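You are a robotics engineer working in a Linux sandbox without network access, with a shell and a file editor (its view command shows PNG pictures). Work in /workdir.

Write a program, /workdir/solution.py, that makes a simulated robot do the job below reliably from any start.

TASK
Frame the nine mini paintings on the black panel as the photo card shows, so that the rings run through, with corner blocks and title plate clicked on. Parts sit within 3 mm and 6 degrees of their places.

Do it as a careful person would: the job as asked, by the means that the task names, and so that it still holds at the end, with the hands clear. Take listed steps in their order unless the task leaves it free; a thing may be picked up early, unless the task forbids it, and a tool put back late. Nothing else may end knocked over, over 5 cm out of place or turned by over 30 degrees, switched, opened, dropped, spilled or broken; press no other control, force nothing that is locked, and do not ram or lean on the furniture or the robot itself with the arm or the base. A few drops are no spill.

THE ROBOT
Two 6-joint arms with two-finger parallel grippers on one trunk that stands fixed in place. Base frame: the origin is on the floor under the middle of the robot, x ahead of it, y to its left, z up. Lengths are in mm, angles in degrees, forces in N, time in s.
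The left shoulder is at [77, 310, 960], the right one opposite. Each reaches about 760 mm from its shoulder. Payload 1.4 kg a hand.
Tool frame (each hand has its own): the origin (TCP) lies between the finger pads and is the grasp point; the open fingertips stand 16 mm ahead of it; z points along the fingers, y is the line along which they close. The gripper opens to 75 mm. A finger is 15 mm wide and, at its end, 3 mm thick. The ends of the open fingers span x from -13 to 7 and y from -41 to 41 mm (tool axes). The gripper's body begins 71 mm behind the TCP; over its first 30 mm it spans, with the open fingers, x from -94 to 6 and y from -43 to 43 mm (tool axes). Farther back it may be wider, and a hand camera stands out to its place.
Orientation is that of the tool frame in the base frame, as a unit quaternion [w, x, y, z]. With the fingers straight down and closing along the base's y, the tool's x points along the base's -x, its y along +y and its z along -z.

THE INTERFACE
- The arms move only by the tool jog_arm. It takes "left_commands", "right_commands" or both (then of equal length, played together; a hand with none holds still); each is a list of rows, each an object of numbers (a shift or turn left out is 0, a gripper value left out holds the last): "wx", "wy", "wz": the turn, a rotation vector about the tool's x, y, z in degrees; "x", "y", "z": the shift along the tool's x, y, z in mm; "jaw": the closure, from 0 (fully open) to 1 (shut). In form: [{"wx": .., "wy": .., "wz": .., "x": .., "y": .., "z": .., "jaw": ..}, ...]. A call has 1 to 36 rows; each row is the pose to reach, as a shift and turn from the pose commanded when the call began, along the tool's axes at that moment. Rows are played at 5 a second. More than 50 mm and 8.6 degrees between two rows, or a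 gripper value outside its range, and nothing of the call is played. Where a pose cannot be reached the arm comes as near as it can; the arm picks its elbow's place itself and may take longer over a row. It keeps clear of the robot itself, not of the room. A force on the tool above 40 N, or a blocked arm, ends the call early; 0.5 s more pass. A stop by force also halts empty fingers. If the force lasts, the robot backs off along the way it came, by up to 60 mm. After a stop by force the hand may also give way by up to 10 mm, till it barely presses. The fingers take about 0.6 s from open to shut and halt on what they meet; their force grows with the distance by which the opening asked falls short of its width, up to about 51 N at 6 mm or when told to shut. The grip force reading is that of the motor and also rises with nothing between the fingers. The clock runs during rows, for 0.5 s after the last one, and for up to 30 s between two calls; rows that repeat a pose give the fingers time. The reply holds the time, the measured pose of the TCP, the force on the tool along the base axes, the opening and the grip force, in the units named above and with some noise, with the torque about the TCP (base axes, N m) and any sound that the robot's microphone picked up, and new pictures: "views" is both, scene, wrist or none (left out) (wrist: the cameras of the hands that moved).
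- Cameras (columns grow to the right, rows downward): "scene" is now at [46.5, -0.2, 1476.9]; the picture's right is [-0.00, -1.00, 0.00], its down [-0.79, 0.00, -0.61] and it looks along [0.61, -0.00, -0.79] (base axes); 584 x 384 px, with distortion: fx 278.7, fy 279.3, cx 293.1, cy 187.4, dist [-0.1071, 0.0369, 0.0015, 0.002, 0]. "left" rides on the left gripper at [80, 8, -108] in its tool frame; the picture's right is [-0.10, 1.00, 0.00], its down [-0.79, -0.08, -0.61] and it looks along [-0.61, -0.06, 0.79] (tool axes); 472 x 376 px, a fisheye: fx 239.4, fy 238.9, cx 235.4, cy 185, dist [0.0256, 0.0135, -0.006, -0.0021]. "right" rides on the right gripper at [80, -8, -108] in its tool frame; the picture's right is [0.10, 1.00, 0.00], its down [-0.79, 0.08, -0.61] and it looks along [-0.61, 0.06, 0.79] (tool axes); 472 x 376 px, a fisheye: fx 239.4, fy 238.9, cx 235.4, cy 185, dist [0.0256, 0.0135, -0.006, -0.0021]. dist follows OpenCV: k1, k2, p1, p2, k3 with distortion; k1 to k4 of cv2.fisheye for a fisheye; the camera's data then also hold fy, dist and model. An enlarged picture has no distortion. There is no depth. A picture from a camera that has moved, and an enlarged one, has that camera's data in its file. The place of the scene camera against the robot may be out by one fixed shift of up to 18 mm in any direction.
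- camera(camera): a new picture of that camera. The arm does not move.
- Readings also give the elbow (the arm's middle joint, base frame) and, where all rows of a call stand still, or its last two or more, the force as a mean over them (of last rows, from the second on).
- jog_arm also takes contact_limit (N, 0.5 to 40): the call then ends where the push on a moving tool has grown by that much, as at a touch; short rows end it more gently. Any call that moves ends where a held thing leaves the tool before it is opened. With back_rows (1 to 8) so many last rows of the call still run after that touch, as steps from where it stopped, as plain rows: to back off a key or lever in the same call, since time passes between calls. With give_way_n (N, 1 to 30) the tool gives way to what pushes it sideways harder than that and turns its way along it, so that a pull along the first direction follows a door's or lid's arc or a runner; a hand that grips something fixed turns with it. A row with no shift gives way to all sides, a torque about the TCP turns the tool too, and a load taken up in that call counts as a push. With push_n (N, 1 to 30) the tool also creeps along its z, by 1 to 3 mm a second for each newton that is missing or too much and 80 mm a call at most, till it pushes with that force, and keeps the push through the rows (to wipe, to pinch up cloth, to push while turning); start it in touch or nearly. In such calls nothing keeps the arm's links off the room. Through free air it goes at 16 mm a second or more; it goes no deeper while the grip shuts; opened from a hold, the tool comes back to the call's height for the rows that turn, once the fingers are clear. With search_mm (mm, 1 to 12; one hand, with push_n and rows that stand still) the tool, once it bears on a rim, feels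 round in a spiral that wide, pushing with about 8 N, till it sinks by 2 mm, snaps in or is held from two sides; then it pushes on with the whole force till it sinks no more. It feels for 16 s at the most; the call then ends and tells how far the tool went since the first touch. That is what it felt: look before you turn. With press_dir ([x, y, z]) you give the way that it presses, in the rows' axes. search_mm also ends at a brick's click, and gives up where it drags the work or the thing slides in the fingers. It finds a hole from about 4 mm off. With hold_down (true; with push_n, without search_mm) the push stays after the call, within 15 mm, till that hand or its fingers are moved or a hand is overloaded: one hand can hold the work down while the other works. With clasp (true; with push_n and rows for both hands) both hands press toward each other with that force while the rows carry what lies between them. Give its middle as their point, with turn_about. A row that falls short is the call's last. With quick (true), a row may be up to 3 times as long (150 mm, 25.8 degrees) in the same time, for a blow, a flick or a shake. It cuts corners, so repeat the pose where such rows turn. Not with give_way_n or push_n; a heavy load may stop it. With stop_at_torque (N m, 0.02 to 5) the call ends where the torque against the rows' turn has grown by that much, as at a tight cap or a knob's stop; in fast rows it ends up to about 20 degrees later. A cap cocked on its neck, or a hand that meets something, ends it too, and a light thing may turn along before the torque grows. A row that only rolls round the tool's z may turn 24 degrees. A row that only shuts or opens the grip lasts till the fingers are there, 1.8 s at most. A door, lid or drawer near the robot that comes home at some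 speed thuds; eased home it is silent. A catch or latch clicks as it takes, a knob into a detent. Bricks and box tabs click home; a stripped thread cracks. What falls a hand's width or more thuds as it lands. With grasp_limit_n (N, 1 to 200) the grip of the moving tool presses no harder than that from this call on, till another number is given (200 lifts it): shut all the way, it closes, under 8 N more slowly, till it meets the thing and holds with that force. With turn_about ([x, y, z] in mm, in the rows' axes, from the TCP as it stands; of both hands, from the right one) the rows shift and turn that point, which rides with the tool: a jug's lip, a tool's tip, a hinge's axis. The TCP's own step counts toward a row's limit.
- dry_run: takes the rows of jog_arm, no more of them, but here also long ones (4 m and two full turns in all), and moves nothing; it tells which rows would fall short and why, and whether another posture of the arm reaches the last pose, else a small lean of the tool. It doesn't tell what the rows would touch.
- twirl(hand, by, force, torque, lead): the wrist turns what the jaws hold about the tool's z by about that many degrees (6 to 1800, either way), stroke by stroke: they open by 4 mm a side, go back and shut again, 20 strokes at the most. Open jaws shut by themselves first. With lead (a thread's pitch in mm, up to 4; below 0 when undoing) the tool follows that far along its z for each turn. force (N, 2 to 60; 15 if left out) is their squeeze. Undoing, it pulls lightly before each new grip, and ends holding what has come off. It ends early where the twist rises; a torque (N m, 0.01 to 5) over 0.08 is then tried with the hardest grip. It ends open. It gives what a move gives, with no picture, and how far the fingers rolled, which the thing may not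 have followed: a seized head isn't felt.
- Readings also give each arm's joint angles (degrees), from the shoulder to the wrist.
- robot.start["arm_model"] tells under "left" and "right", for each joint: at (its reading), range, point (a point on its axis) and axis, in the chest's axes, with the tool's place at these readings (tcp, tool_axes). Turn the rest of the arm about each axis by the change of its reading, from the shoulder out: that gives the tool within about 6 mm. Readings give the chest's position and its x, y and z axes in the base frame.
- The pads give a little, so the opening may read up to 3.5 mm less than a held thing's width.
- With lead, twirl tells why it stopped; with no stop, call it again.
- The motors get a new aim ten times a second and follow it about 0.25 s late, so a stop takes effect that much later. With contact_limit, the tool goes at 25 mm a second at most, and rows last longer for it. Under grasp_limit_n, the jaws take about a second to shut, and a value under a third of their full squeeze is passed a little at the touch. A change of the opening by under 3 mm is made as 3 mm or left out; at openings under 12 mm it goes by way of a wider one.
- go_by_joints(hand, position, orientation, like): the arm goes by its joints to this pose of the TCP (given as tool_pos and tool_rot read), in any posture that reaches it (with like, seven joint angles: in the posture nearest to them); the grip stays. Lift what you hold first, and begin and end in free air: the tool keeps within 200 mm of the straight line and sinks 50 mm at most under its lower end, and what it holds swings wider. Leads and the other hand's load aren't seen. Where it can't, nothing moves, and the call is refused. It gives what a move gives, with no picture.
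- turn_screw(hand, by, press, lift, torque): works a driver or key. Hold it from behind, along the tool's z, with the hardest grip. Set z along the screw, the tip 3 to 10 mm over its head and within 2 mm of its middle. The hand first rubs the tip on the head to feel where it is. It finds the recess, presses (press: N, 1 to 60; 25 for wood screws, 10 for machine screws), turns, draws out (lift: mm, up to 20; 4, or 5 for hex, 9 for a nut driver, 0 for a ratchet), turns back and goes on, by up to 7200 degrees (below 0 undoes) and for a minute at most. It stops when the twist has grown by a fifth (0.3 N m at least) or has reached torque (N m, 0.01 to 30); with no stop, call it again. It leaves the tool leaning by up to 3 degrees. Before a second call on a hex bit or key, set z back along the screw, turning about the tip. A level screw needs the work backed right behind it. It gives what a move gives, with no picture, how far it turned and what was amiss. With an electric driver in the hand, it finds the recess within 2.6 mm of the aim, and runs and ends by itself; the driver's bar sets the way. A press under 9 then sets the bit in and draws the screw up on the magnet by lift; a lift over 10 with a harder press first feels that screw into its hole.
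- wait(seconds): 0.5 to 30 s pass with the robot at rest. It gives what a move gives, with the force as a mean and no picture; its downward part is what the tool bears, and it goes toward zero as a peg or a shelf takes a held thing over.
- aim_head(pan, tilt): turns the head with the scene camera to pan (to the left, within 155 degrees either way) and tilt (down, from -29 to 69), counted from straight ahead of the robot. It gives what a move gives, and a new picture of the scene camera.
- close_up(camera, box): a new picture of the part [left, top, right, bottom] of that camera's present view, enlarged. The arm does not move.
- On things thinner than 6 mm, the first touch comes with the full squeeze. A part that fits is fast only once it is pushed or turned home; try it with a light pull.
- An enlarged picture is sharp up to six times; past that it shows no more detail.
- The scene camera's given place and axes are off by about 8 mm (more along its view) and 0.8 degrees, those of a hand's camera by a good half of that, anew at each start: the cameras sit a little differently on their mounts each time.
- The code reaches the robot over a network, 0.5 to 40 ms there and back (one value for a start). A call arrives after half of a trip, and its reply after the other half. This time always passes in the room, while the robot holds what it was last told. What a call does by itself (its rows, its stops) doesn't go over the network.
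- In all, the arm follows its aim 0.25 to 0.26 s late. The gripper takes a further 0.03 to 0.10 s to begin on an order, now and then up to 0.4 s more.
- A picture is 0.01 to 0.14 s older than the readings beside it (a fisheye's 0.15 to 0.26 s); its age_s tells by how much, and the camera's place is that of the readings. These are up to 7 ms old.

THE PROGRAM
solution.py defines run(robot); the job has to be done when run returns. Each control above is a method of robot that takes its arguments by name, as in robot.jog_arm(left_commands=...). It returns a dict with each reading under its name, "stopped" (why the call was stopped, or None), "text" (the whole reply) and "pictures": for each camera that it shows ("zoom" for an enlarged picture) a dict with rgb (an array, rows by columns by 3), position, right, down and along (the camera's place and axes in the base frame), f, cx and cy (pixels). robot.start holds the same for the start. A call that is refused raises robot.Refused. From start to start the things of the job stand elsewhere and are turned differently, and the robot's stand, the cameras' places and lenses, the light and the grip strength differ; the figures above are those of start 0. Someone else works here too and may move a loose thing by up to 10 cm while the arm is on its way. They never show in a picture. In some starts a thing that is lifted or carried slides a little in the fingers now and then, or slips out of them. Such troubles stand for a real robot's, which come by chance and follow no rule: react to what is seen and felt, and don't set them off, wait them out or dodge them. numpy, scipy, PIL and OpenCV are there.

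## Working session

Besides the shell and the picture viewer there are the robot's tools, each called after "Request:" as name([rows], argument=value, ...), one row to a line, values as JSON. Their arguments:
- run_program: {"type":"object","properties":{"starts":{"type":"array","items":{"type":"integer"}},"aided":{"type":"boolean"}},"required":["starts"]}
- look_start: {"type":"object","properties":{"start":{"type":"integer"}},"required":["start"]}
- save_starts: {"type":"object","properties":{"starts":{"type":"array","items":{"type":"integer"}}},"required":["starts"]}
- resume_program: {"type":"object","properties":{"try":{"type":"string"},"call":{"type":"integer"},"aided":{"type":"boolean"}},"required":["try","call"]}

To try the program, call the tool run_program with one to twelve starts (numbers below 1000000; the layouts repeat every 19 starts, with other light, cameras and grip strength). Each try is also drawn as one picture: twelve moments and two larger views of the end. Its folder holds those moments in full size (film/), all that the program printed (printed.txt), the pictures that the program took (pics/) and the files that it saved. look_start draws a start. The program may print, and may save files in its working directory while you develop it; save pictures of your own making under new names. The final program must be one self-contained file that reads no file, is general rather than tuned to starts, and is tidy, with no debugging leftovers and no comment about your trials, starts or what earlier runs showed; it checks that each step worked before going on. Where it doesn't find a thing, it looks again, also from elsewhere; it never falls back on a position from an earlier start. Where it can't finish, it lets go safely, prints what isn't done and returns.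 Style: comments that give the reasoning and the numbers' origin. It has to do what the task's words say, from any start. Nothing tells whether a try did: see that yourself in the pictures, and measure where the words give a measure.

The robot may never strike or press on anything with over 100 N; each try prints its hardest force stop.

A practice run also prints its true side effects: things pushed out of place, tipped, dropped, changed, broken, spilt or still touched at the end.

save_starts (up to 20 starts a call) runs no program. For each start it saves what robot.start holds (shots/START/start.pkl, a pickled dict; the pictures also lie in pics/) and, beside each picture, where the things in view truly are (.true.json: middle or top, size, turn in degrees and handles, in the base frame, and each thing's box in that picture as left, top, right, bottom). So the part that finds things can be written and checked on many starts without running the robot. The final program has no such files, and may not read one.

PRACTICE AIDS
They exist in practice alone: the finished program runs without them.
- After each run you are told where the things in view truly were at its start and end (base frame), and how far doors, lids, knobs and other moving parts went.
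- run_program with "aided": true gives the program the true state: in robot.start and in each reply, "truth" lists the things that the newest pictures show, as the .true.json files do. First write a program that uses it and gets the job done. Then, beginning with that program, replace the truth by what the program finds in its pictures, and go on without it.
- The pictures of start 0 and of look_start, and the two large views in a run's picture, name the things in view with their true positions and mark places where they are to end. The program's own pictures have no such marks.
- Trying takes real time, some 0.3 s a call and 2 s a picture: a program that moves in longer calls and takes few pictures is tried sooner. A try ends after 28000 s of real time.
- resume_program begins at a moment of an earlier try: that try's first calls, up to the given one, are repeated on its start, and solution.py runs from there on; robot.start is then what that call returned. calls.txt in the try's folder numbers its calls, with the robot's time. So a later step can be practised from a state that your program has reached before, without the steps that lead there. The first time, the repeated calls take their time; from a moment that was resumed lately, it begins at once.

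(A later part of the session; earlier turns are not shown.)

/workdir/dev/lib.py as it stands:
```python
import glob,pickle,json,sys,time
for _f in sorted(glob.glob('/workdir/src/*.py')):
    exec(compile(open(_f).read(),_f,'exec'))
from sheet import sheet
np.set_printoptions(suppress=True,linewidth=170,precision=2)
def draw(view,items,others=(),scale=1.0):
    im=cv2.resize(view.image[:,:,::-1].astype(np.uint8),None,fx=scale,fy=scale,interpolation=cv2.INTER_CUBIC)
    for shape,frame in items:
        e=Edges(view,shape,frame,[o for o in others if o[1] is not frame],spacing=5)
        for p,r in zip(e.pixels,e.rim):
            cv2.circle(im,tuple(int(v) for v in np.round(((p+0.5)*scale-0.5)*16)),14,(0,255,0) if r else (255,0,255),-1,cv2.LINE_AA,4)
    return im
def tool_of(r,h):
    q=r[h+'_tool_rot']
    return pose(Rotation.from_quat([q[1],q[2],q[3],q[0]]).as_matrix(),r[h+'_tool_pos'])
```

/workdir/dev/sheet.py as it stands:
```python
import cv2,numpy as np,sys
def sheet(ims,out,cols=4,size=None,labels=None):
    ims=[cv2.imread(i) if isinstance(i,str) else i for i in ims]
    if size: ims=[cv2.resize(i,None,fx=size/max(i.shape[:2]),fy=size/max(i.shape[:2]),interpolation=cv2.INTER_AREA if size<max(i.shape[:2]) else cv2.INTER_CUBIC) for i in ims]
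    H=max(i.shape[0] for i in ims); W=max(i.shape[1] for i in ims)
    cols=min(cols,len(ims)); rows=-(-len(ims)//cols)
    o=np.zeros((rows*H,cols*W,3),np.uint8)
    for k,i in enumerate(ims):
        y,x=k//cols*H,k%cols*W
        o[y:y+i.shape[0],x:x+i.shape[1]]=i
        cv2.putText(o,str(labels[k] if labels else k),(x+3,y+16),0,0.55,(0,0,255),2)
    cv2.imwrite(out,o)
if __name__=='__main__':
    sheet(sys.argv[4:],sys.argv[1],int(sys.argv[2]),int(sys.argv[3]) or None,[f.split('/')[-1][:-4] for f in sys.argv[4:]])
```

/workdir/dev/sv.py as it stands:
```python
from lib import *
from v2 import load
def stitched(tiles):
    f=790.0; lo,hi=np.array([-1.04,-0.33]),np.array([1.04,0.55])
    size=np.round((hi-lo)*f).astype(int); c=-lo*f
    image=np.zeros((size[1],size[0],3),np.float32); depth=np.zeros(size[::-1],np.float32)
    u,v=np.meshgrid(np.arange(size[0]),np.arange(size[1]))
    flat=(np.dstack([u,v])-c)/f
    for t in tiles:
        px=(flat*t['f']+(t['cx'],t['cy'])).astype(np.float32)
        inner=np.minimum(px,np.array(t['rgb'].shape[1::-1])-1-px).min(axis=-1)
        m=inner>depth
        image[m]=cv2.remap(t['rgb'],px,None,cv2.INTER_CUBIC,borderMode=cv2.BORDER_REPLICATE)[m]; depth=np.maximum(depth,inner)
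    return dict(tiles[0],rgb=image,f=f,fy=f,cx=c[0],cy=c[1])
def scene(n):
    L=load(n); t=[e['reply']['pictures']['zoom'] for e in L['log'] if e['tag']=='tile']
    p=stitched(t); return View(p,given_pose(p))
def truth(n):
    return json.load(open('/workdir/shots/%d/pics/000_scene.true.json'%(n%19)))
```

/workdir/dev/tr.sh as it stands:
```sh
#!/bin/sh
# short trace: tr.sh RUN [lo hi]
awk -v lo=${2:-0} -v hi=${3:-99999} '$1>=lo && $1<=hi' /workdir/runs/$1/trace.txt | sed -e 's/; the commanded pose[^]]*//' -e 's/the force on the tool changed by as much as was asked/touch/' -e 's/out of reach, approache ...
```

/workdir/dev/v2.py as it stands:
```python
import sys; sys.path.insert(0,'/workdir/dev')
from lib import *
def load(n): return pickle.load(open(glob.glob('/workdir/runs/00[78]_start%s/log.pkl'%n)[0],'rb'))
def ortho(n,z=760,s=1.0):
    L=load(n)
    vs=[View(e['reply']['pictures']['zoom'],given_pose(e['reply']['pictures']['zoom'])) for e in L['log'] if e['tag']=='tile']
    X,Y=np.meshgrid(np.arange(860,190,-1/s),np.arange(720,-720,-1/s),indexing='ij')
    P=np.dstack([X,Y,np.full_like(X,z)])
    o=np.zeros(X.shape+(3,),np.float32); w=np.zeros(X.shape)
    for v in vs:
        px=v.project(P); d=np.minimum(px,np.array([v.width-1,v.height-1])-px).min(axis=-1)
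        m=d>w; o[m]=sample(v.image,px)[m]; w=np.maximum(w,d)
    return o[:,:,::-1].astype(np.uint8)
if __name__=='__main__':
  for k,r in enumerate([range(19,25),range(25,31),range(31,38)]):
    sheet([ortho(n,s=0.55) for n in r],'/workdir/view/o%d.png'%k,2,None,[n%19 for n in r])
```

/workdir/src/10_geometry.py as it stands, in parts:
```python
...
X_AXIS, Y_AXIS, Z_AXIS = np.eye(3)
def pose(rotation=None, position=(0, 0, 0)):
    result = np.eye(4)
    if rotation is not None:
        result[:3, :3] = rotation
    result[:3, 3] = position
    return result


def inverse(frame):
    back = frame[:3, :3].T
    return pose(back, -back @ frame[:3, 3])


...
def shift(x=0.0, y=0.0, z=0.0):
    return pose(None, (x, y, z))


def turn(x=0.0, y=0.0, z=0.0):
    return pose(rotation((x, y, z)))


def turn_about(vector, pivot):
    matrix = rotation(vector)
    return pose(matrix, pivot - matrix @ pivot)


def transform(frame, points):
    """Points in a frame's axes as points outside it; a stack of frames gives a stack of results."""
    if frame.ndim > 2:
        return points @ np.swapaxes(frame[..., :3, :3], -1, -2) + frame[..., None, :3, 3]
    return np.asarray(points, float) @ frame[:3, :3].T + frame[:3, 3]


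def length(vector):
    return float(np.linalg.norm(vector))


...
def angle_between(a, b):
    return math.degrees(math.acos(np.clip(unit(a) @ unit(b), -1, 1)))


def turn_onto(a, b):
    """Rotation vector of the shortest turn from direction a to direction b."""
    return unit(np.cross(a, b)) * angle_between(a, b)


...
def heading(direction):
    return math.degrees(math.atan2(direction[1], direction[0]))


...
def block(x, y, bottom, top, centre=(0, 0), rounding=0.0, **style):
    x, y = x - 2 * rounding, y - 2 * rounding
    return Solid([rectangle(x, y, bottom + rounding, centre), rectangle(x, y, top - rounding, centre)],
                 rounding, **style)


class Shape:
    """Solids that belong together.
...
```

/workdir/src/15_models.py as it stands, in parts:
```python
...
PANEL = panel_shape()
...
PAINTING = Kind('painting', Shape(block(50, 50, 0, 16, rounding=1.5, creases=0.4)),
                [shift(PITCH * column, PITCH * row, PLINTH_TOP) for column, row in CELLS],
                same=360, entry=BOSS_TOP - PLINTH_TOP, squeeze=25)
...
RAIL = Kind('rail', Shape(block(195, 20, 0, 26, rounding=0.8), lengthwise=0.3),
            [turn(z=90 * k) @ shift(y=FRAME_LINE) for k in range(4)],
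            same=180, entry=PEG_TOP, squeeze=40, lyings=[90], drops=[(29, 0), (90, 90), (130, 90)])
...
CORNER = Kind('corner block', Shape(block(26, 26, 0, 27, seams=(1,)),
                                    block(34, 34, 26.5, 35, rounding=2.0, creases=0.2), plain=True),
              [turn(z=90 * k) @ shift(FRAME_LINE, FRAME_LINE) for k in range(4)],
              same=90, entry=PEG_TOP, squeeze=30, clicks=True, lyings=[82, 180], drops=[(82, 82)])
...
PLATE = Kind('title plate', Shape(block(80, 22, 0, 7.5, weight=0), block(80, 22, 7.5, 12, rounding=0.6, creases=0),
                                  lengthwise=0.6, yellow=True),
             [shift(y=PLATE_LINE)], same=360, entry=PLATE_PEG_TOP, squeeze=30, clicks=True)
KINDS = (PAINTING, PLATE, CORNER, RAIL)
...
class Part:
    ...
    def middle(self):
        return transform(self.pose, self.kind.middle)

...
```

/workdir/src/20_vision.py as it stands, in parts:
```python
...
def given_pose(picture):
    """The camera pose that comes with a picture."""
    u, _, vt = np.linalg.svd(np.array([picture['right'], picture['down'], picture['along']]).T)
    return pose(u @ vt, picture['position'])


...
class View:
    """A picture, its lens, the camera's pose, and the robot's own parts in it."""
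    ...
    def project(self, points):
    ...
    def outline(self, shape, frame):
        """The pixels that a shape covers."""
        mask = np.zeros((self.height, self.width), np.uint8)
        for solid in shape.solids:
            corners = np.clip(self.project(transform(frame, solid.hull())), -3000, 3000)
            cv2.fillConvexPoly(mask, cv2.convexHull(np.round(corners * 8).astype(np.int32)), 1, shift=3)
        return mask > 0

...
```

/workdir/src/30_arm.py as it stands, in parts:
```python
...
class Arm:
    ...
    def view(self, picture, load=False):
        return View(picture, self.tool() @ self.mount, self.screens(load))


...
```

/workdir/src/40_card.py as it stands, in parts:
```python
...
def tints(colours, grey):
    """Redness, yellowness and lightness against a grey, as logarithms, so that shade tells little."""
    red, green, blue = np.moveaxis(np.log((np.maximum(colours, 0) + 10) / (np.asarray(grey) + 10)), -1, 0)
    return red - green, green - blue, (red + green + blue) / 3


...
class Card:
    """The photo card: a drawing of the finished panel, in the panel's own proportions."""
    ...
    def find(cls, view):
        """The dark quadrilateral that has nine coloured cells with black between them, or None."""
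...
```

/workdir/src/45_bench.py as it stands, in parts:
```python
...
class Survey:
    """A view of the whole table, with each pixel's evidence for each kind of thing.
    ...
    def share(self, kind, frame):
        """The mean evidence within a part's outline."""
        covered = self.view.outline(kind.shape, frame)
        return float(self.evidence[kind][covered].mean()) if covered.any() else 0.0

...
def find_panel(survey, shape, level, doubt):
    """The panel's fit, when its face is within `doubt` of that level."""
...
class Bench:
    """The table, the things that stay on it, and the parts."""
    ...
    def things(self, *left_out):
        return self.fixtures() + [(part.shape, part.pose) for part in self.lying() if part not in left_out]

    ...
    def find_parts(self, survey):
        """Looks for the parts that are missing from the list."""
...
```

```bash
cd /workdir/dev; cat t2.py; nproc; ls ../runs; (time python3 t2.py) 2>&1 | tail -40
```

```text
from sv import *
import lib
def build(n):
    v=scene(n); S=Survey(v,750)
    f=find_panel(S,PANEL,750,45)
    fix=turn_about(turn_onto(f.pose[:3,2],Z_AXIS),v.camera[:3,3]); v.camera=fix@v.camera; P=fix@f.pose
    L=load(n); p=[e['reply']['pictures']['zoom'] for e in L['log'] if e['tag']=='card'][0]
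    c=Card.find(View(p,fix@given_pose(p)))
    if c is None:
        p=[e['reply']['pictures']['scene'] for e in L['log'] if e['tag']=='head'][0]
        p=dict(p,rgb=cv2.undistort(p['rgb'],np.array([[p['f'],0,p['cx']],[0,p['f'],p['cy']],[0,0,1]]),np.array(p['dist'])),model=None); c=Card.find(View(p,fix@given_pose(p)))
    B=Bench(S,P,c); B.find_parts(S); return S,B,f
if __name__=='__main__':
  ims=[];out={}
  for n in [int(a)+19 for a in sys.argv[1:]] or range(19,38):
    t0=time.time(); S,B,f=build(n); T=truth(n)['things']
    G=shift(*T[0]['centre'][:2],751.6)@turn(z=T[0]['yaw'])@shift(0,16,0); W=G@inverse(B.panel)
    err={}
    for t in T[1:]:
        k={'mini painting':PAINTING,'frame rail':RAIL,'corner block':CORNER}[t['name']]
        ps=[p for p in B.parts if p.kind is k]; d=[transform(W,p.middle())-t['centre'] for p in ps]; i=int(np.argmin([length(x) for x in d])); p=ps[i]
        tilt=angle_between(p.pose[:3,2],Z_AXIS); dy=(heading((W@p.pose)[:3,0])-t['yaw']+180)%360-180
        err.setdefault(k.name[:4],[]).append((length(d[i]),abs(tilt-t['tilt']),dy,p.cell))
    print(n%19,'%.2f'%f.support,'edge %.0f'%transform(W,B.edge[:3,3])[0],len(B.boards),len(B.parts),' '.join('%s d%.0f t%.0f'%(k,max(e[0] for e in v),max(e[1] for e in v)) for k,v in err.items()),''.join(str(e[3]) for e in err['pain']),'yaw %.0f'%max(abs(e[2]) for e in err['pain']),
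      ' '.join('%.2f/%.2f'%tuple(sorted([s for s,_ in B.found[k]]+[0,0],reverse=True)[len(k.seats)-1:][:2]) for k in KINDS),'lk %.2f %.2f'%(np.sort(B.lk.reshape(len(B.lk),-1),1)[:,-1].min(),np.diff(np.sort(B.lk.reshape(len(B.lk),-1),1)[:,-2:]).min()),'%.0fs'%(time.time()-t0),flush=True)
    th=B.things(); ims.append(draw(S.view,th+[(Shape(block(1,1200,0,1)),B.edge)],th)[60:560,60:1620])
    out[n%19]=(W,B.panel,B.edge,B.boards,B.stand[1],B.level,[(p.kind.name,p.pose,p.cell) for p in B.parts])
    cv2.imwrite('/workdir/view/sv%d.png'%(n%19),ims[-1])
  if len(out)==19: pickle.dump(out,open('benches.pkl','wb'))
2
002_start1
003_start0
004_start0
005_start0
006_start0
007_start19
007_start20
007_start21
007_start22
007_start23
007_start24
007_start25
007_start26
007_start27
007_start28
008_start29
008_start30
008_start31
008_start32
008_start33
008_start34
008_start35
008_start36
008_start37
009_start41
010_start41
011_start41
012_start41
013_start38
013_start40
014_start38
015_start40
016_start39
016_start47
016_start50
016_start52
Traceback (most recent call last):
  File "/workdir/dev/t2.py", line 25, in <module>
    ' '.join('%.2f/%.2f'%tuple(sorted([s for s,_ in B.found[k]]+[0,0],reverse=True)[len(k.seats)-1:][:2]) for k in KINDS),'lk %.2f %.2f'%(np.sort(B.lk.reshape(len(B.lk),-1),1)[:,-1].min(),np.diff(np.sort(B.lk.reshape(len(B.lk),-1),1)[:,-2:]).min()),'%.0fs'%(time.time()-t0),flush=True)
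    ~~~~~~~~^^^^^^^^^^^^^^^^^^^^^^^^^^^^^^^^^^^^^^^^^^^^^^^^^^^^^^^^^^^^^^^^^^^^^^^^^^^^^^^^^^^^^^^^^^^^^^^^^^^^^^^^^^^^^
  File "/workdir/dev/t2.py", line 25, in <genexpr>
    ' '.join('%.2f/%.2f'%tuple(sorted([s for s,_ in B.found[k]]+[0,0],reverse=True)[len(k.seats)-1:][:2]) for k in KINDS),'lk %.2f %.2f'%(np.sort(B.lk.reshape(len(B.lk),-1),1)[:,-1].min(),np.diff(np.sort(B.lk.reshape(len(B.lk),-1),1)[:,-2:]).min()),'%.0fs'%(time.time()-t0),flush=True)
                                                    ^^^^^^^
AttributeError: 'Bench' object has no attribute 'found'

real	0m5.860s
user	0m6.129s
sys	0m0.227s
```

```bash
cd /workdir; W=150 dev/tr.sh 016_start50 400 560
```

```text
 400 476 load s0.92 n86/2 [ 0. -0. -0. -0. -0. 0.] w 49.6
 400 476 loc panel s0.69 n870/1 arm [-0.3 -0.4 0.2 0. 0.1 -0.1] thing [ 0.1 0.2 -0. -0. -0. 0. ]
 400 476 seat [ 0.4 0.3 3.4 0.3 0.1 -0.2] zmax 3.6
 404 479 loc panel s0.70 n952/1 arm [-0.2 -0.4 -0.5 -0.1 0.1 -0.1] thing [ 0.1 0.1 0. 0. -0. 0. ]
 404 479 SITS painting 5 True s0.96 n107/3 0.96[ 0.4 0.1 1.6 -0.3 -0.1 0.1] 0.96[ 0.4 0.1 1.6 -0.3 -0.1 0.1] 0.40[-0.1 -0.6 7.2 -0.5 -0.3 -0.1]
 404 479 STEP painting 6 [490.3 418.2 750.8] left cost 1.8 lean 10 seat 5 [64. 0. 7.5]
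 407 487 loc pain s0.86 n161/4 arm [ 0.1 -1.2 0.5 0.2 -0.1 -0. ] thing [-0. 3.2 -0. -0.1 0. -0.2]
 410 489 loc pain s0.87 n171/1 arm [ 0.1 -0.1 0.3 0.1 -0.1 -0. ] thing [-0.2 0.3 -0.1 -0.1 0. 0.1]
 411 490 lower short -1.7 F [-1.6 -0.7 1.3]
 412 493 shut 50 49.8
 415 495 load s0.84 n169/1 [ 0.5 0. -0.8 0. 0.1 -0.1] w 49.8
 418 502 load s0.92 n93/2 [ 0. -0. 0. 0. -0. -0.] w 49.8
 418 502 loc panel s0.67 n720/4 arm [ 0.1 1.9 -1.2 -0.1 0.1 0.1] thing [-0. -0.4 0. 0. -0. -0. ]
 418 502 seat [-2.7 1.6 37.6 -0.1 -0. 0.4] zmax 37.6
 421 505 load s0.86 n84/2 [ 0. -0. -0. 0. -0. -0.] w 49.8
 421 505 loc panel s0.66 n688/4 arm [ 0.4 1. -0.4 -0.3 -0.3 0. ] thing [-0.1 -0.3 0. 0. 0. -0. ]
 421 505 seat [-1.6 -0.4 11. 0.2 -0.1 -0.1] zmax 11.1
 424 507 load s0.86 n84/2 [ 0. -0. 0. -0. -0. -0.] w 49.8
 424 507 loc panel s0.68 n688/4 arm [ 0.2 0.4 0.2 -0.1 -0.1 0. ] thing [-0.1 -0.2 -0. 0. 0. -0. ]
 424 507 seat [ 0.4 0.5 12.1 -0. -0.1 -0.1] zmax 12.2
 425 508 lower short 2.0 F [-0.7 1.6 5.1]
 427 509 load s0.85 n81/2 [ 0. -0. 0. 0. -0. -0.] w 49.8
 427 509 loc panel s0.68 n662/4 arm [ 0.1 -0. 0.2 0. -0.1 -0. ] thing [-0.1 0. -0. -0. 0. 0. ]
 427 509 seat [-0.4 0.2 1.2 -0.1 0.1 -0.2] zmax 1.3
 431 513 loc panel s0.72 n660/1 arm [-0.4 0.6 -1.3 -0.1 -0.1 0.1] thing [ 0.1 -0.2 0. 0. 0. -0. ]
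 431 513 SITS painting 6 True s0.96 n100/3 0.96[ 0.2 0.5 1.1 -0.7 -0.4 -0.3] 0.96[ 0.2 0.4 1.1 -0.7 -0.4 -0.3] 0.24[-0.4 -1.1 8. 0.8 -0.9 -0.3]
 431 513 STEP painting 2 [468.2 243.8 750.8] left cost 2.3 lean 15 seat 1 [ 0. 64. 7.5]
 434 518 loc pain s0.81 n161/1 arm [-0.5 -0.6 0.1 -0.1 0.4 -0. ] thing [ 0.7 2.2 -0. 0.1 -0.2 0.3]
 437 520 loc pain s0.77 n169/1 arm [ 0.2 0. -0.3 0.1 -0.5 0. ] thing [ 0.2 -0.2 0.1 -0.1 0.3 0.1]
 438 522 lower short 2.6 F [ 0.6 -0.5 1. ]
 439 524 shut 50 49.6
 442 526 load s0.76 n166/1 [-1. -0.1 -0.2 0. -0.9 0. ] w 49.6
 445 532 load s0.87 n89/2 [ 0. 0. -0. 0. 0. 0.] w 49.6
 445 532 loc panel s0.62 n812/4 arm [-0.7 0.6 -0.4 -0.1 -0.2 0.1] thing [ 0.1 -0.1 0. 0. 0. -0. ]
 445 532 seat [-1.9 -0.8 33. -0.2 0.1 0.4] zmax 33.1
 448 534 load s0.90 n82/2 [ 0. -0. -0. -0. 0. 0.] w 49.6
 448 534 loc panel s0.64 n764/4 arm [ 0.3 0.2 0.2 -0.1 -0.1 -0. ] thing [-0.1 -0.1 -0. 0. 0. 0. ]
 448 534 seat [ 0.1 0.8 13.7 -0. 0.1 0.2] zmax 13.7
 449 535 lower short 2.1 F [ 0.5 -0.4 4.5]
 451 536 load s0.92 n78/2 [ 0. 0. -0. -0. -0. 0.] w 49.6
 451 536 loc panel s0.69 n721/1 arm [ 0.2 -0. -0. -0.1 0.1 0.1] thing [-0.1 0. 0. 0. -0. -0. ]
 451 536 seat [-0.5 -0.3 1.1 -0. 0. 0. ] zmax 1.1
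 455 540 loc panel s0.64 n822/4 arm [-0.6 -0.5 -0.6 -0. -0. -0.1] thing [ 0.2 0.2 0. -0. -0. 0.1]
 455 540 SITS painting 2 True s0.98 n97/3 0.98[-0.3 0.9 1.3 -0.5 -0.6 -0. ] 0.53[ 0.2 -1.1 2.5 -2.4 -1.4 0.1] 0.34[ 1.7 -0.5 8.5 -0.8 0.1 0.2]
 455 540 STEP painting 1 [548.9 533.8 741.8] left cost 3.3 lean 20 seat 0 [-64. 64. 7.5]
 458 548 loc pain s0.15 n161/4 NONE
 458 548 TROUBLE the painting 1 is not where it was
 465 551 survey 18 panel [455.9 43.8 753.4] -82.6 edge [306.9 42.2 741.8]
 465 551 home pa8:0.86/0.6/0.6 pa4:0.95/0.6/0.2 pa7:0.75/0.4/0.4 pa5:0.87/0.9/0.8 pa1:0.75/0.3/0.2 ti0:0.64/0.2/0.5 co2:0.73/0.4/0.8 co3:0.77/0.3/0.7 
 465 551 REVISIT rail 1
 468 557 loc panel s0.69 n570/1 arm [ 0. -1.6 -0.2 0.5 -0.4 -0.1] thing [ 0. 0.1 0. -0. 0. -0. ]
 468 557 SITS rail True s0.98 n60/3 0.98[ 0. -0. 0.2 0.1 0. 0.1] 0.98[ 0. -0. 0.2 0.1 0. 0.1] 0.85[ 0.9 0.2 2.5 -0.4 3.7 -0. ]
 468 557 STEP painting 7 [587.5 305.7 750.8] left cost 3.5 lean -15 seat 6 [-64. -64. 7.5]
 471 562 loc pain s0.81 n170/1 arm [-0.1 -0.4 1.4 -0.5 -0.3 -0. ] thing [ 0.8 0.6 -0. 0.1 0.1 -0.1]
 474 564 loc pain s0.82 n179/1 arm [ 0.1 0.4 -0.1 -0.2 -0.2 0. ] thing [-0.3 -0.6 0. 0.1 0.1 -0.2]
 475 566 lower short -0.6 F [-1.5 0.5 0.7]
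 476 568 shut 50 49.8
 479 570 load s0.81 n165/1 [-0. -0. -0.4 0.2 -0.2 0.1] w 49.8
 482 578 load s0.84 n116/2 [ 0. 0. -0. 0. 0. 0.] w 49.8
 482 578 loc panel s0.71 n498/1 arm [ 2.2 1.1 -0.2 -0.3 0.4 0.3] thing [-0.2 -0.1 -0. 0. -0. -0. ]
 482 578 seat [-1.2 2. 43.6 -0.5 -0.4 0.5] zmax 43.9
 485 580 load s0.84 n98/2 [-0. 0. -0. -0. -0. 0.] w 49.8
 485 580 loc panel s0.72 n501/1 arm [ 0.4 0.2 -0.4 -0.1 0.3 0.1] thing [-0.1 -0. 0. 0. -0. -0. ]
 485 580 seat [-0.7 0.5 12.1 -0.3 0.2 -0. ] zmax 12.2
 486 582 lower short 2.1 F [-0.1 -1.1 4.9]
 488 583 load s0.82 n92/2 [-0. 0. -0. -0. -0. 0.] w 49.8
 488 583 loc panel s0.72 n514/1 arm [ 0.1 -0.2 0.1 0.2 0.1 -0. ] thing [-0. 0.1 -0. -0. -0. 0. ]
 488 583 seat [ 0.1 -0.2 1.3 0.1 0.3 -0.2] zmax 1.5
 492 587 loc panel s0.73 n519/1 arm [ 0.1 0.2 -0.7 -0.1 0.1 0.1] thing [-0. -0.1 0. 0. -0. -0. ]
 492 587 SITS painting 7 True s0.84 n120/3 0.84[-0.1 -0.3 1.2 -0.7 0. -0.3] 0.84[-0.1 -0.2 1.2 -0.6 0.1 -0.3] 0.49[-0.9 0.5 8.2 -0.1 -0.3 -0.3]
 492 587 STEP painting 3 [659.1 441.4 747.6] left cost 11.2 lean 45 seat None [ 400. -195. 750.8]
 495 593 loc pain s0.86 n140/4 arm [-1.1 -0.7 -0.3 -0.1 0.2 -0. ] thing [1.3 1.3 0.3 0.4 0.3 0.2]
 498 595 loc pain s0.82 n146/3 arm [-0.1 -0.2 -0.1 -0. 0. -0. ] thing [ 0.1 0.2 0.4 -0.5 0.7 -0. ]
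 499 597 lower short -0.5 F [-1.4 0. 1.5]
 500 599 shut 50 49.6
 503 601 load s0.80 n164/1 [-0.4 0.1 -1.3 0.1 -0. -0.1] w 49.6
 506 609 load s0.75 n164/2 [ 0.3 0.1 -0.6 -0.2 0.3 0.4] w 49.6
 507 611 ! ["stopped in row 5 (left hand): touch]
 508 612 lower short 7.7 F [-1.6 -1. 6.8]
 510 615 STEP painting 3 [ 400. -195. 750.8] right cost 2.5 lean -10 seat 2 [64. 64. 7.5]
 514 626 loc pain s0.93 n135/4 arm [ 0.2 1.8 2.7 0.4 0.2 -0. ] thing [-0.5 -3. -0.2 -0.1 -0. -1. ]
 517 628 loc pain s0.89 n179/1 arm [-0.1 0.4 0.4 0.2 0. -0. ] thing [ 0.3 -1. -0.1 -0.1 -0. -0.2]
 518 629 lower short -1.9 F [-0.2 -0.3 0.9]
 519 631 shut 50 49.8
 522 634 load s0.89 n171/1 [ 0.6 0.1 0.5 0.1 -0.4 0. ] w 49.8
 525 638 load s0.91 n110/2 [ 0. -0. 0. 0. 0. -0.] w 49.8
 525 638 loc panel s0.77 n333/1 arm [ 0.2 -1.5 2.9 -0. -0.6 -0.2] thing [-0. 0.2 -0. 0. 0. 0.1]
 525 638 seat [ 2.2 0.6 40.6 1.1 -0.5 0. ] zmax 41.1
 528 640 load s0.88 n96/2 [ 0. -0. -0. 0. -0. -0.] w 49.8
 528 640 loc panel s0.82 n274/1 arm [ 0.3 0.3 0.8 -0.2 -0.3 -0.1] thing [-0.1 -0.1 -0. 0. 0. 0. ]
 528 640 seat [-0. 0.8 11.5 0. -0.5 -0.3] zmax 11.7
 529 641 lower short 1.6 F [0.3 0.4 4.7]
 531 642 load s0.90 n90/2 [-0. -0. -0. 0. -0. -0.] w 49.8
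 531 642 loc panel s0.83 n267/1 arm [ 0.2 0.1 0.7 -0.1 -0.1 -0.1] thing [-0.1 -0. -0. 0. 0. 0. ]
 531 642 seat [-0.2 -0.5 1.4 -0. -0. -0.4] zmax 1.4
 535 646 loc panel s0.81 n273/1 arm [ 0.3 -0.4 0.1 -0.1 -0.1 -0.2] thing [-0.1 0.1 -0. 0. 0. 0.1]
 535 646 SITS painting 3 True s0.92 n118/3 0.92[-0.7 0.2 1.3 -0.9 -0.3 -0.3] 0.92[-0.7 0.2 1.3 -0.9 -0.3 -0.3] 0.51[ 0.2 -1.4 6.7 1.7 0.5 -0.4]
 535 646 STEP painting 4 [767.3 281.9 741.8] left cost 16.7 lean 50 seat None [435. 365. 750.8]
 537 656 ! ['left hand REACH: row 19 (row 19: the arm is stretched; short by 18.0 mm and 0.0 degrees)']
 539 657 loc pain s0.87 n85/4 arm [-2.2 -0.9 -2.3 -0.1 0.8 -0. ] thing [ 2. 1.1 0.1 -0.1 -0. -1. ]
 542 660 loc pain s0.87 n140/1 arm [-0. 0.2 -0.2 -0.2 -0.9 -0. ] thing [ 0.9 -0.2 0.1 0.1 0.4 0. ]
 545 661 loc pain s0.87 n140/1 arm [-0.7 0.4 0.7 -0. -0.1 0. ] thing [ 2.1 -0.9 -0.2 0. 0.1 -0.1]
 546 663 ! ['left hand REACH: row 5 (row 5: the arm is stretched; short by 4.0 mm and 0.0 degrees)']
 546 663 lower short 3.0 F [ 0. -0.4 -0.1]
 547 665 shut 50 49.4
 548 667 ! ['left hand REACH: row 7 (row 7: the arm is stretched; short by 12.0 mm and 0.0 degrees)']
 550 668 load s0.82 n149/1 [ 0.3 -0. -0.6 -0. 0.1 -0.2] w 49.1
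 553 673 load s0.95 n148/2 [ 0. 0. 0.3 0. -0.6 -0. ] w 49.1
 554 674 lower short 3.9 F [-2.4 -0.1 4.7]
 556 677 STEP painting 4 [435. 365. 750.8] left cost 1.2 lean 0 seat 3 [-64. 0. 7.5]
 559 685 loc pain s0.85 n169/1 arm [-0.6 -0.1 0.7 -0.3 -0.1 0. ] thing [ 1.6 -0.1 -0.1 0.1 0.1 -0.2]
```

```bash
cd /workdir/dev; cat > t2.py <<'E'
from sv import *
import lib
def build(n):
    v=scene(n); S=Survey(v,750)
    f=find_panel(S,PANEL,750,45)
    fix=turn_about(turn_onto(f.pose[:3,2],Z_AXIS),v.camera[:3,3]); v.camera=fix@v.camera; P=fix@f.pose
    L=load(n); p=[e['reply']['pictures']['zoom'] for e in L['log'] if e['tag']=='card'][0]
    c=Card.find(View(p,fix@given_pose(p)))
    if c is None:
        p=[e['reply']['pictures']['scene'] for e in L['log'] if e['tag']=='head'][0]
        p=dict(p,rgb=cv2.undistort(p['rgb'],np.array([[p['f'],0,p['cx']],[0,p['f'],p['cy']],[0,0,1]]),np.array(p['dist'])),model=None); c=Card.find(View(p,fix@given_pose(p)))
    B=Bench(S,P,c); B.found={k:[] for k in KINDS}
    old=B.fit_part
    def fp(sv,g,kind,frames):
        r=old(sv,g,kind,frames); B.found[kind].append(r); return r
    B.fit_part=fp
    B.find_parts(S); return S,B,f
if __name__=='__main__':
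  ims=[];out={}
  for n in [int(a)+19 for a in sys.argv[1:]] or range(19,38):
    t0=time.time(); S,B,f=build(n); T=truth(n)['things']
    G=shift(*T[0]['centre'][:2],751.6)@turn(z=T[0]['yaw'])@shift(0,16,0); W=G@inverse(B.panel)
    err={}
    for t in T[1:]:
        k={'mini painting':PAINTING,'frame rail':RAIL,'corner block':CORNER}[t['name']]
        ps=[p for p in B.parts if p.kind is k]; d=[transform(W,p.middle())-t['centre'] for p in ps]; i=int(np.argmin([length(x) for x in d])); p=ps[i]
        tilt=angle_between(p.pose[:3,2],Z_AXIS); dy=(heading((W@p.pose)[:3,0])-t['yaw']+180)%360-180
        err.setdefault(k.name[:4],[]).append((length(d[i]),abs(tilt-t['tilt']),dy,p.cell))
    pl=[p for p in B.parts if p.kind is PLATE]
    print(n%19,'%.2f'%f.support,'edge %.0f'%transform(W,B.edge[:3,3])[0],len(B.boards),len(B.parts),' '.join('%s d%.0f t%.0f'%(k,max(e[0] for e in v),max(e[1] for e in v)) for k,v in err.items()),''.join(str(e[3]) for e in err['pain']),'yaw %.0f'%max(abs(e[2]) for e in err['pain']),
      ' '.join('%.2f/%.2f'%tuple(sorted([s for s,_ in B.found[k]]+[0,0],reverse=True)[len(k.seats)-1:][:2]) for k in KINDS),pl and (transform(W,pl[0].middle()).round(0),round(heading(pl[0].pose[:3,0])),round(angle_between(pl[0].pose[:3,2],Z_AXIS))),'%.0fs'%(time.time()-t0),flush=True)
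    th=B.things(); ims.append(draw(S.view,th+[(Shape(block(1,1200,0,1)),B.edge)],th)[60:560,60:1620])
    out[n%19]=(W,B.panel,B.edge,B.boards,B.stand[1],B.level,[(p.kind.name,p.pose,p.cell) for p in B.parts])
    cv2.imwrite('/workdir/view/sv%d.png'%(n%19),ims[-1])
  if len(out)==19: pickle.dump(out,open('benches.pkl','wb'))
E
(time python3 t2.py) 2>&1 | tail -40; ls ../runs/016_start50/ov | head -0; ls ../runs/016_start50/ov | grep "^04[56]"
```

```text
0 0.79 edge 299 2 18 pain d2 t1 rail d2 t0 corn d3 t1 012345678 yaw 1 0.80/0.36 0.76/0.14 0.92/0.24 0.88/0.39 (array([ 361., -250.,  754.]), 24, 13) 5s
1 0.80 edge 300 2 18 pain d4 t2 rail d3 t0 corn d4 t0 012345678 yaw 1 0.88/0.39 0.75/0.19 0.94/0.28 0.84/0.37 (array([341., -81., 755.]), 113, 0) 5s
2 0.79 edge 250 2 18 pain d4 t6 rail d1 t0 corn d2 t0 012345678 yaw 1 0.82/0.22 0.90/0.26 0.85/0.35 0.72/0.33 (array([319., 131., 746.]), -142, 0) 5s
3 0.77 edge 250 2 18 pain d1 t1 rail d1 t0 corn d1 t0 012345678 yaw 1 0.79/0.23 0.88/0.17 0.78/0.28 0.82/0.43 (array([ 289., -271.,  755.]), 103, 0) 5s
4 0.77 edge 299 2 18 pain d2 t3 rail d1 t0 corn d1 t0 012345678 yaw 2 0.73/0.34 0.66/0.11 0.54/0.26 0.86/0.46 (array([ 344., -111.,  746.]), 101, 0) 5s
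5 0.78 edge 250 2 18 pain d2 t2 rail d2 t0 corn d2 t0 012345678 yaw 1 0.86/0.26 0.81/0.36 0.93/0.24 0.83/0.38 (array([ 312., -345.,  755.]), -56, 0) 5s
6 0.77 edge 249 2 18 pain d1 t1 rail d1 t0 corn d1 t0 012345678 yaw 2 0.75/0.20 0.69/0.15 0.85/0.18 0.75/0.18 (array([ 384., -610.,  746.]), -13, 0) 5s
7 0.75 edge 300 2 18 pain d2 t1 rail d1 t0 corn d1 t0 012345678 yaw 1 0.76/0.18 0.83/0.19 0.88/0.19 0.85/0.27 (array([487., -94., 746.]), 170, 0) 5s
8 0.78 edge 299 2 18 pain d4 t1 rail d4 t0 corn d6 t0 012345678 yaw 2 0.83/0.36 0.91/0.22 0.92/0.40 0.77/0.40 (array([371., -20., 746.]), -176, 0) 5s
9 0.80 edge 299 2 18 pain d1 t6 rail d3 t6 corn d1 t0 012345678 yaw 2 0.83/0.12 0.96/0.19 0.92/0.28 0.77/0.44 (array([ 496., -655.,  746.]), 22, 0) 5s
10 0.79 edge 249 2 18 pain d1 t1 rail d1 t0 corn d1 t0 012345678 yaw 1 0.79/0.26 0.76/0.19 0.94/0.19 0.89/0.37 (array([ 315., -329.,  755.]), 165, 0) 5s
11 0.79 edge 299 2 18 pain d1 t1 rail d1 t0 corn d1 t0 012345678 yaw 1 0.82/0.30 0.35/0.04 0.93/0.18 0.73/0.38 (array([ 686., -391.,  746.]), -95, 0) 5s
12 0.78 edge 299 2 18 pain d3 t1 rail d4 t0 corn d5 t0 012345678 yaw 1 0.81/0.25 0.98/0.32 0.90/0.26 0.90/0.38 (array([ 337., -272.,  753.]), -77, 23) 5s
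13 0.82 edge 299 2 18 pain d2 t5 rail d1 t0 corn d2 t1 012345678 yaw 2 0.81/0.28 0.91/0.19 0.81/0.24 0.91/0.45 (array([ 381., -185.,  750.]), -151, 24) 5s
14 0.81 edge 249 2 18 pain d1 t2 rail d1 t1 corn d1 t0 012345678 yaw 1 0.86/0.28 0.70/0.11 0.93/0.15 0.66/0.38 (array([ 632., -480.,  746.]), 4, 0) 6s
15 0.75 edge 249 2 18 pain d1 t0 rail d1 t0 corn d1 t0 012345678 yaw 1 0.83/0.16 0.79/0.16 0.90/0.24 0.87/0.34 (array([305.,  57., 746.]), -58, 0) 5s
16 0.77 edge 299 2 18 pain d5 t2 rail d2 t0 corn d2 t0 012345678 yaw 2 0.74/0.32 0.81/0.16 0.86/0.22 0.85/0.49 (array([ 354., -209.,  755.]), 3, 0) 5s
17 0.79 edge 299 2 18 pain d1 t1 rail d1 t0 corn d1 t1 012345678 yaw 1 0.85/0.37 0.70/0.21 0.93/0.27 0.71/0.36 (array([ 330., -198.,  755.]), -84, 0) 5s
18 0.78 edge 199 2 18 pain d1 t0 rail d1 t0 corn d1 t0 012345678 yaw 1 0.79/0.35 0.78/0.28 0.92/0.18 0.78/0.45 (array([ 431., -459.,  755.]), -58, 0) 6s

real	1m37.757s
user	1m42.066s
sys	0m1.697s
0451_holdpain.jpg
0451_panel.jpg
0455_insppain.jpg
0455_panel.jpg
0458_pain.jpg
0465_survey.jpg
0468_insprail.jpg
0468_panel.jpg
```

```bash
cd /workdir/dev; python3 - <<'E'
import cv2,numpy as np
a=cv2.imread('../view/sv11.png'); print(a.shape)
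cv2.imwrite('../view/a.jpg',a[:,600:1560])
E
python3 sheet.py ../view/b.jpg 2 600 ../runs/016_start50/ov/0458_pain.jpg ../runs/016_start50/ov/0465_survey.jpg; W=150 ./tr.sh 016_start50 560 900 | grep -n "STEP\|REACH\|TROUBLE\|REVISIT"; python3 - <<'E'
import cv2
print(cv2.imread('/workdir/runs/016_start50/ov/0465_survey.jpg').shape)
E
```

```text
(500, 1560, 3)
20: 583 711 STEP rail [ 543.3 -211.1 750.8] right cost 12.7 lean 0 seat None [ 435. -265. 750.8]
28: 601 739 STEP rail [ 435. -265. 750.8] left cost 8.4 lean 35 seat 0 [ 0. 111. 0.]
46: 626 771 STEP corner block [ 467.6 -473.8 741.8] right cost 3.9 lean 25 seat 0 [111. 111. 0.]
80: 668 833 STEP painting 1 [619.2 532.6 741.8] left cost 7.9 lean 35 seat None [435. 260. 750.8]
90: 687 862 STEP painting 1 [435. 260. 750.8] left cost 1.2 lean 0 seat 0 [-64. 64. 7.5]
114: 732 898 STEP corner block [ 774.6 -160.2 741.7] right cost 11.3 lean 0 seat None (array([-77.8, -77.8, -0. ]), 10.0)
121: 752 927 STEP corner block [ 738.7 -203.8 741.8] right cost 15.9 lean 55 seat None [435. 260. 750.8]
129: 769 953 STEP corner block [435. 260. 750.8] left cost 0.3 lean -5 seat 1 [-111. 111. 0.]
(600, 1560, 3)
```

View /workdir/view/a.jpg

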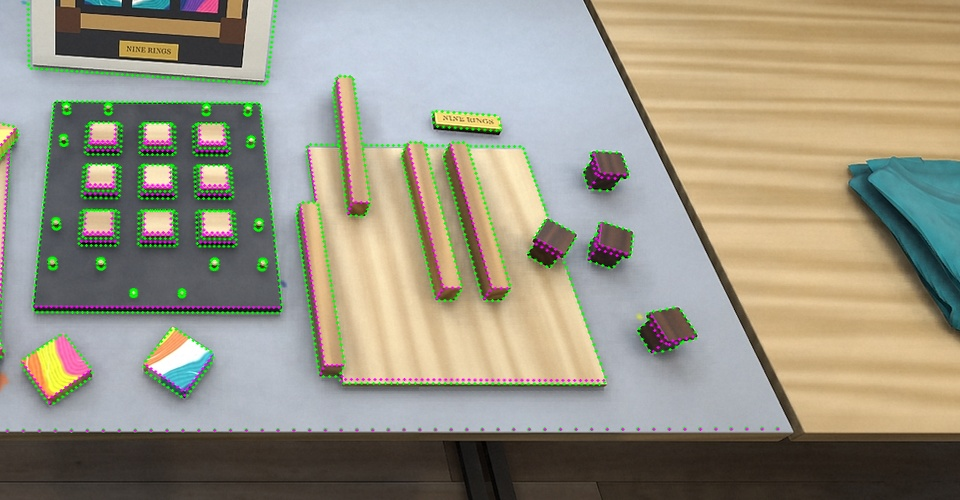

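View /workdir/view/b.jpg

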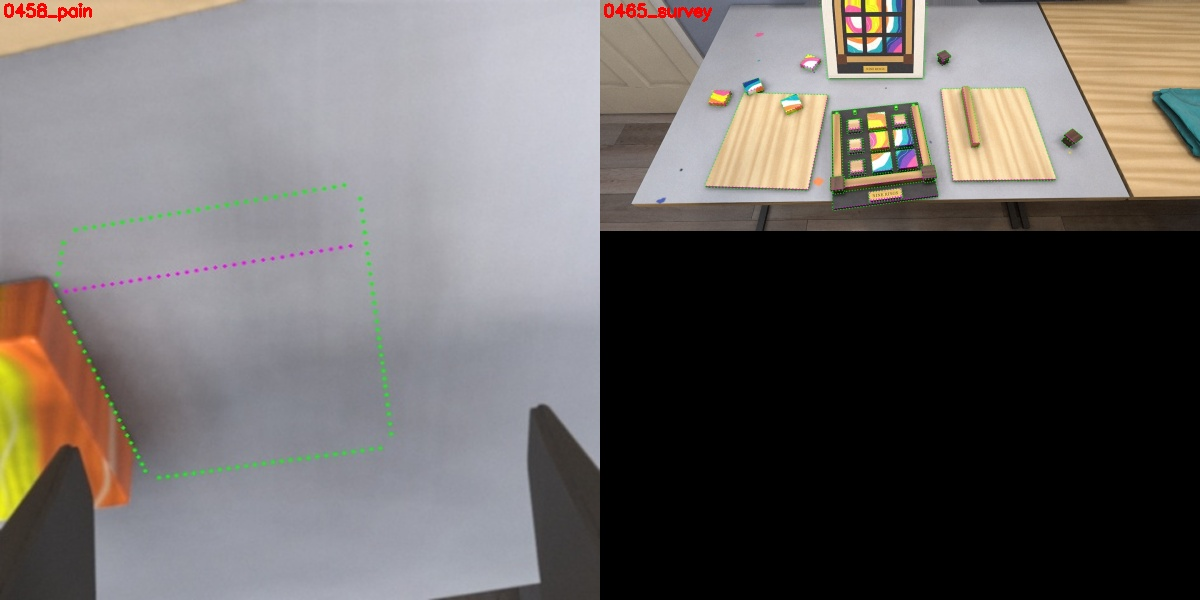

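```bash
cd /workdir/dev; cat > t5.py <<'E'
from t2 import *
ims=[]
for n in range(19,38):
    S,B,f=build(n)
    out=[]
    for sc,fit in sorted(B.found[PLATE],key=lambda x:-x[0])[:3]:
        if fit is None: continue
        m=S.view.outline(PLATE.shape,fit.pose); top=S.view.outline(Shape(block(76,18,11,12)),fit.pose)
        r,y,l=tints(cv2.GaussianBlur(S.view.image,(0,0),.8)[top],S.grey)
        out.append('%.2f sup %.2f sh %.2f r%.2f y%.2f l%.2f'%(sc,fit.support,S.share(PLATE,fit.pose),np.median(r),np.median(y),np.median(l)))
    print(n%19,' | '.join(out))
    p=[p for p in B.parts if p.kind is PLATE][0]; c=S.view.project(p.middle()).astype(int)
    ims.append(cv2.resize(S.view.image[max(c[1]-60,0):c[1]+60,c[0]-60:c[0]+60,::-1].astype(np.uint8),(240,240)))
ims.append(ims[0]*0)
cv2.imwrite('../view/a.jpg',np.vstack([np.hstack(ims[i:i+5]) for i in range(0,20,5)]))
E
python3 t5.py; grep -n "def tints" -A12 ../src/40_card.py
```

```text
0 0.76 sup 0.82 sh 0.43 r0.20 y0.66 l-0.08 | 0.14 sup 0.32 sh 0.25 r0.19 y0.61 l-0.05 | 0.12 sup 0.29 sh 0.25 r0.19 y0.61 l-0.08
1 0.75 sup 0.78 sh 0.44 r0.13 y0.59 l-0.07 | 0.19 sup 0.42 sh 0.25 r0.06 y0.34 l-0.28 | 0.18 sup 0.30 sh 0.31 r0.22 y0.52 l-0.15
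2 0.90 sup 0.90 sh 0.58 r0.17 y0.66 l0.05 | 0.26 sup 0.34 sh 0.36 r0.15 y0.60 l-0.13 | 0.24 sup 0.37 sh 0.33 r0.14 y0.58 l0.06
3 0.88 sup 0.88 sh 0.52 r0.17 y0.65 l0.08 | 0.17 sup 0.31 sh 0.29 r0.17 y0.54 l0.07 | 0.12 sup 0.24 sh 0.28 r0.16 y0.30 l0.11
4 0.66 sup 0.81 sh 0.39 r0.20 y0.62 l-0.04 | 0.11 sup 0.32 sh 0.22 r0.15 y0.55 l-0.07 | 0.09 sup 0.30 sh 0.20 r0.10 y0.28 l-0.03
5 0.81 sup 0.81 sh 0.70 r0.18 y0.71 l-0.09 | 0.36 sup 0.40 sh 0.42 r0.16 y0.65 l-0.13 | 0.28 sup 0.36 sh 0.38 r0.16 y0.32 l-0.07
6 0.69 sup 0.69 sh 0.49 r0.21 y0.71 l-0.13 | 0.15 sup 0.27 sh 0.30 r0.21 y0.67 l-0.14 | 0.09 sup 0.21 sh 0.26 r0.03 y0.03 l-0.09
7 0.83 sup 0.83 sh 0.49 r0.20 y0.66 l-0.05 | 0.19 sup 0.37 sh 0.28 r0.19 y0.62 l-0.05 | 0.16 sup 0.34 sh 0.27 r0.03 y0.06 l-0.01
8 0.91 sup 0.91 sh 0.56 r0.17 y0.66 l-0.08 | 0.22 sup 0.37 sh 0.31 r0.16 y0.61 l-0.08 | 0.18 sup 0.31 sh 0.30 r0.26 y0.55 l-0.23
9 0.96 sup 0.96 sh 0.51 r0.12 y0.66 l0.07 | 0.19 sup 0.32 sh 0.31 r0.11 y0.63 l0.11 | 0.09 sup 0.15 sh 0.30 r0.04 y0.04 l0.19
10 0.76 sup 0.76 sh 0.51 r0.21 y0.68 l-0.03 | 0.19 sup 0.34 sh 0.29 r0.21 y0.64 l-0.08 | 0.10 sup 0.24 sh 0.25 r0.18 y0.31 l0.01
11 0.35 sup 0.64 sh 0.29 r0.15 y0.57 l0.01 | 0.04 sup 0.23 sh 0.17 r0.08 y0.36 l0.04 | 0.03 sup 0.20 sh 0.16 r0.09 y0.47 l0.04
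12 0.98 sup 0.98 sh 0.62 r0.21 y0.72 l-0.15 | 0.32 sup 0.44 sh 0.36 r0.20 y0.68 l-0.14 | 0.25 sup 0.37 sh 0.34 r0.20 y0.62 l-0.12
13 0.91 sup 0.91 sh 0.50 r0.17 y0.62 l-0.06 | 0.19 sup 0.40 sh 0.27 r0.17 y0.57 l-0.12 | 0.17 sup 0.38 sh 0.25 r0.13 y0.54 l-0.04
14 0.70 sup 0.84 sh 0.39 r0.06 y0.51 l-0.06 | 0.11 sup 0.27 sh 0.24 r0.04 y0.39 l0.00 | 0.10 sup 0.26 sh 0.24 r0.05 y0.50 l-0.09
15 0.79 sup 0.79 sh 0.49 r0.19 y0.64 l-0.04 | 0.16 sup 0.34 sh 0.27 r0.12 y0.55 l-0.02 | 0.12 sup 0.28 sh 0.26 r0.13 y0.50 l-0.00
16 0.81 sup 0.81 sh 0.45 r0.20 y0.65 l-0.06 | 0.16 sup 0.33 sh 0.27 r0.19 y0.58 l-0.04 | 0.15 sup 0.33 sh 0.26 r0.20 y0.62 l-0.23
17 0.70 sup 0.74 sh 0.43 r0.20 y0.65 l-0.10 | 0.21 sup 0.35 sh 0.30 r0.21 y0.65 l-0.13 | 0.18 sup 0.30 sh 0.31 r0.24 y0.58 l-0.14
18 0.78 sup 0.78 sh 0.60 r0.20 y0.71 l-0.06 | 0.28 sup 0.39 sh 0.35 r0.21 y0.68 l-0.15 | 0.23 sup 0.29 sh 0.37 r0.02 y0.05 l0.01
5:def tints(colours, grey):
6-    """Redness, yellowness and lightness against a grey, as logarithms, so that shade tells little."""
7-    red, green, blue = np.moveaxis(np.log((np.maximum(colours, 0) + 10) / (np.asarray(grey) + 10)), -1, 0)
8-    return red - green, green - blue, (red + green + blue) / 3
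9-
10-
11-def ramp(values, low, high):
12-    return np.clip((values - low) / (high - low), 0, 1)
13-
14-
15-def standardised(values):
16-    return unit((values - values.mean()).ravel())
17-
```

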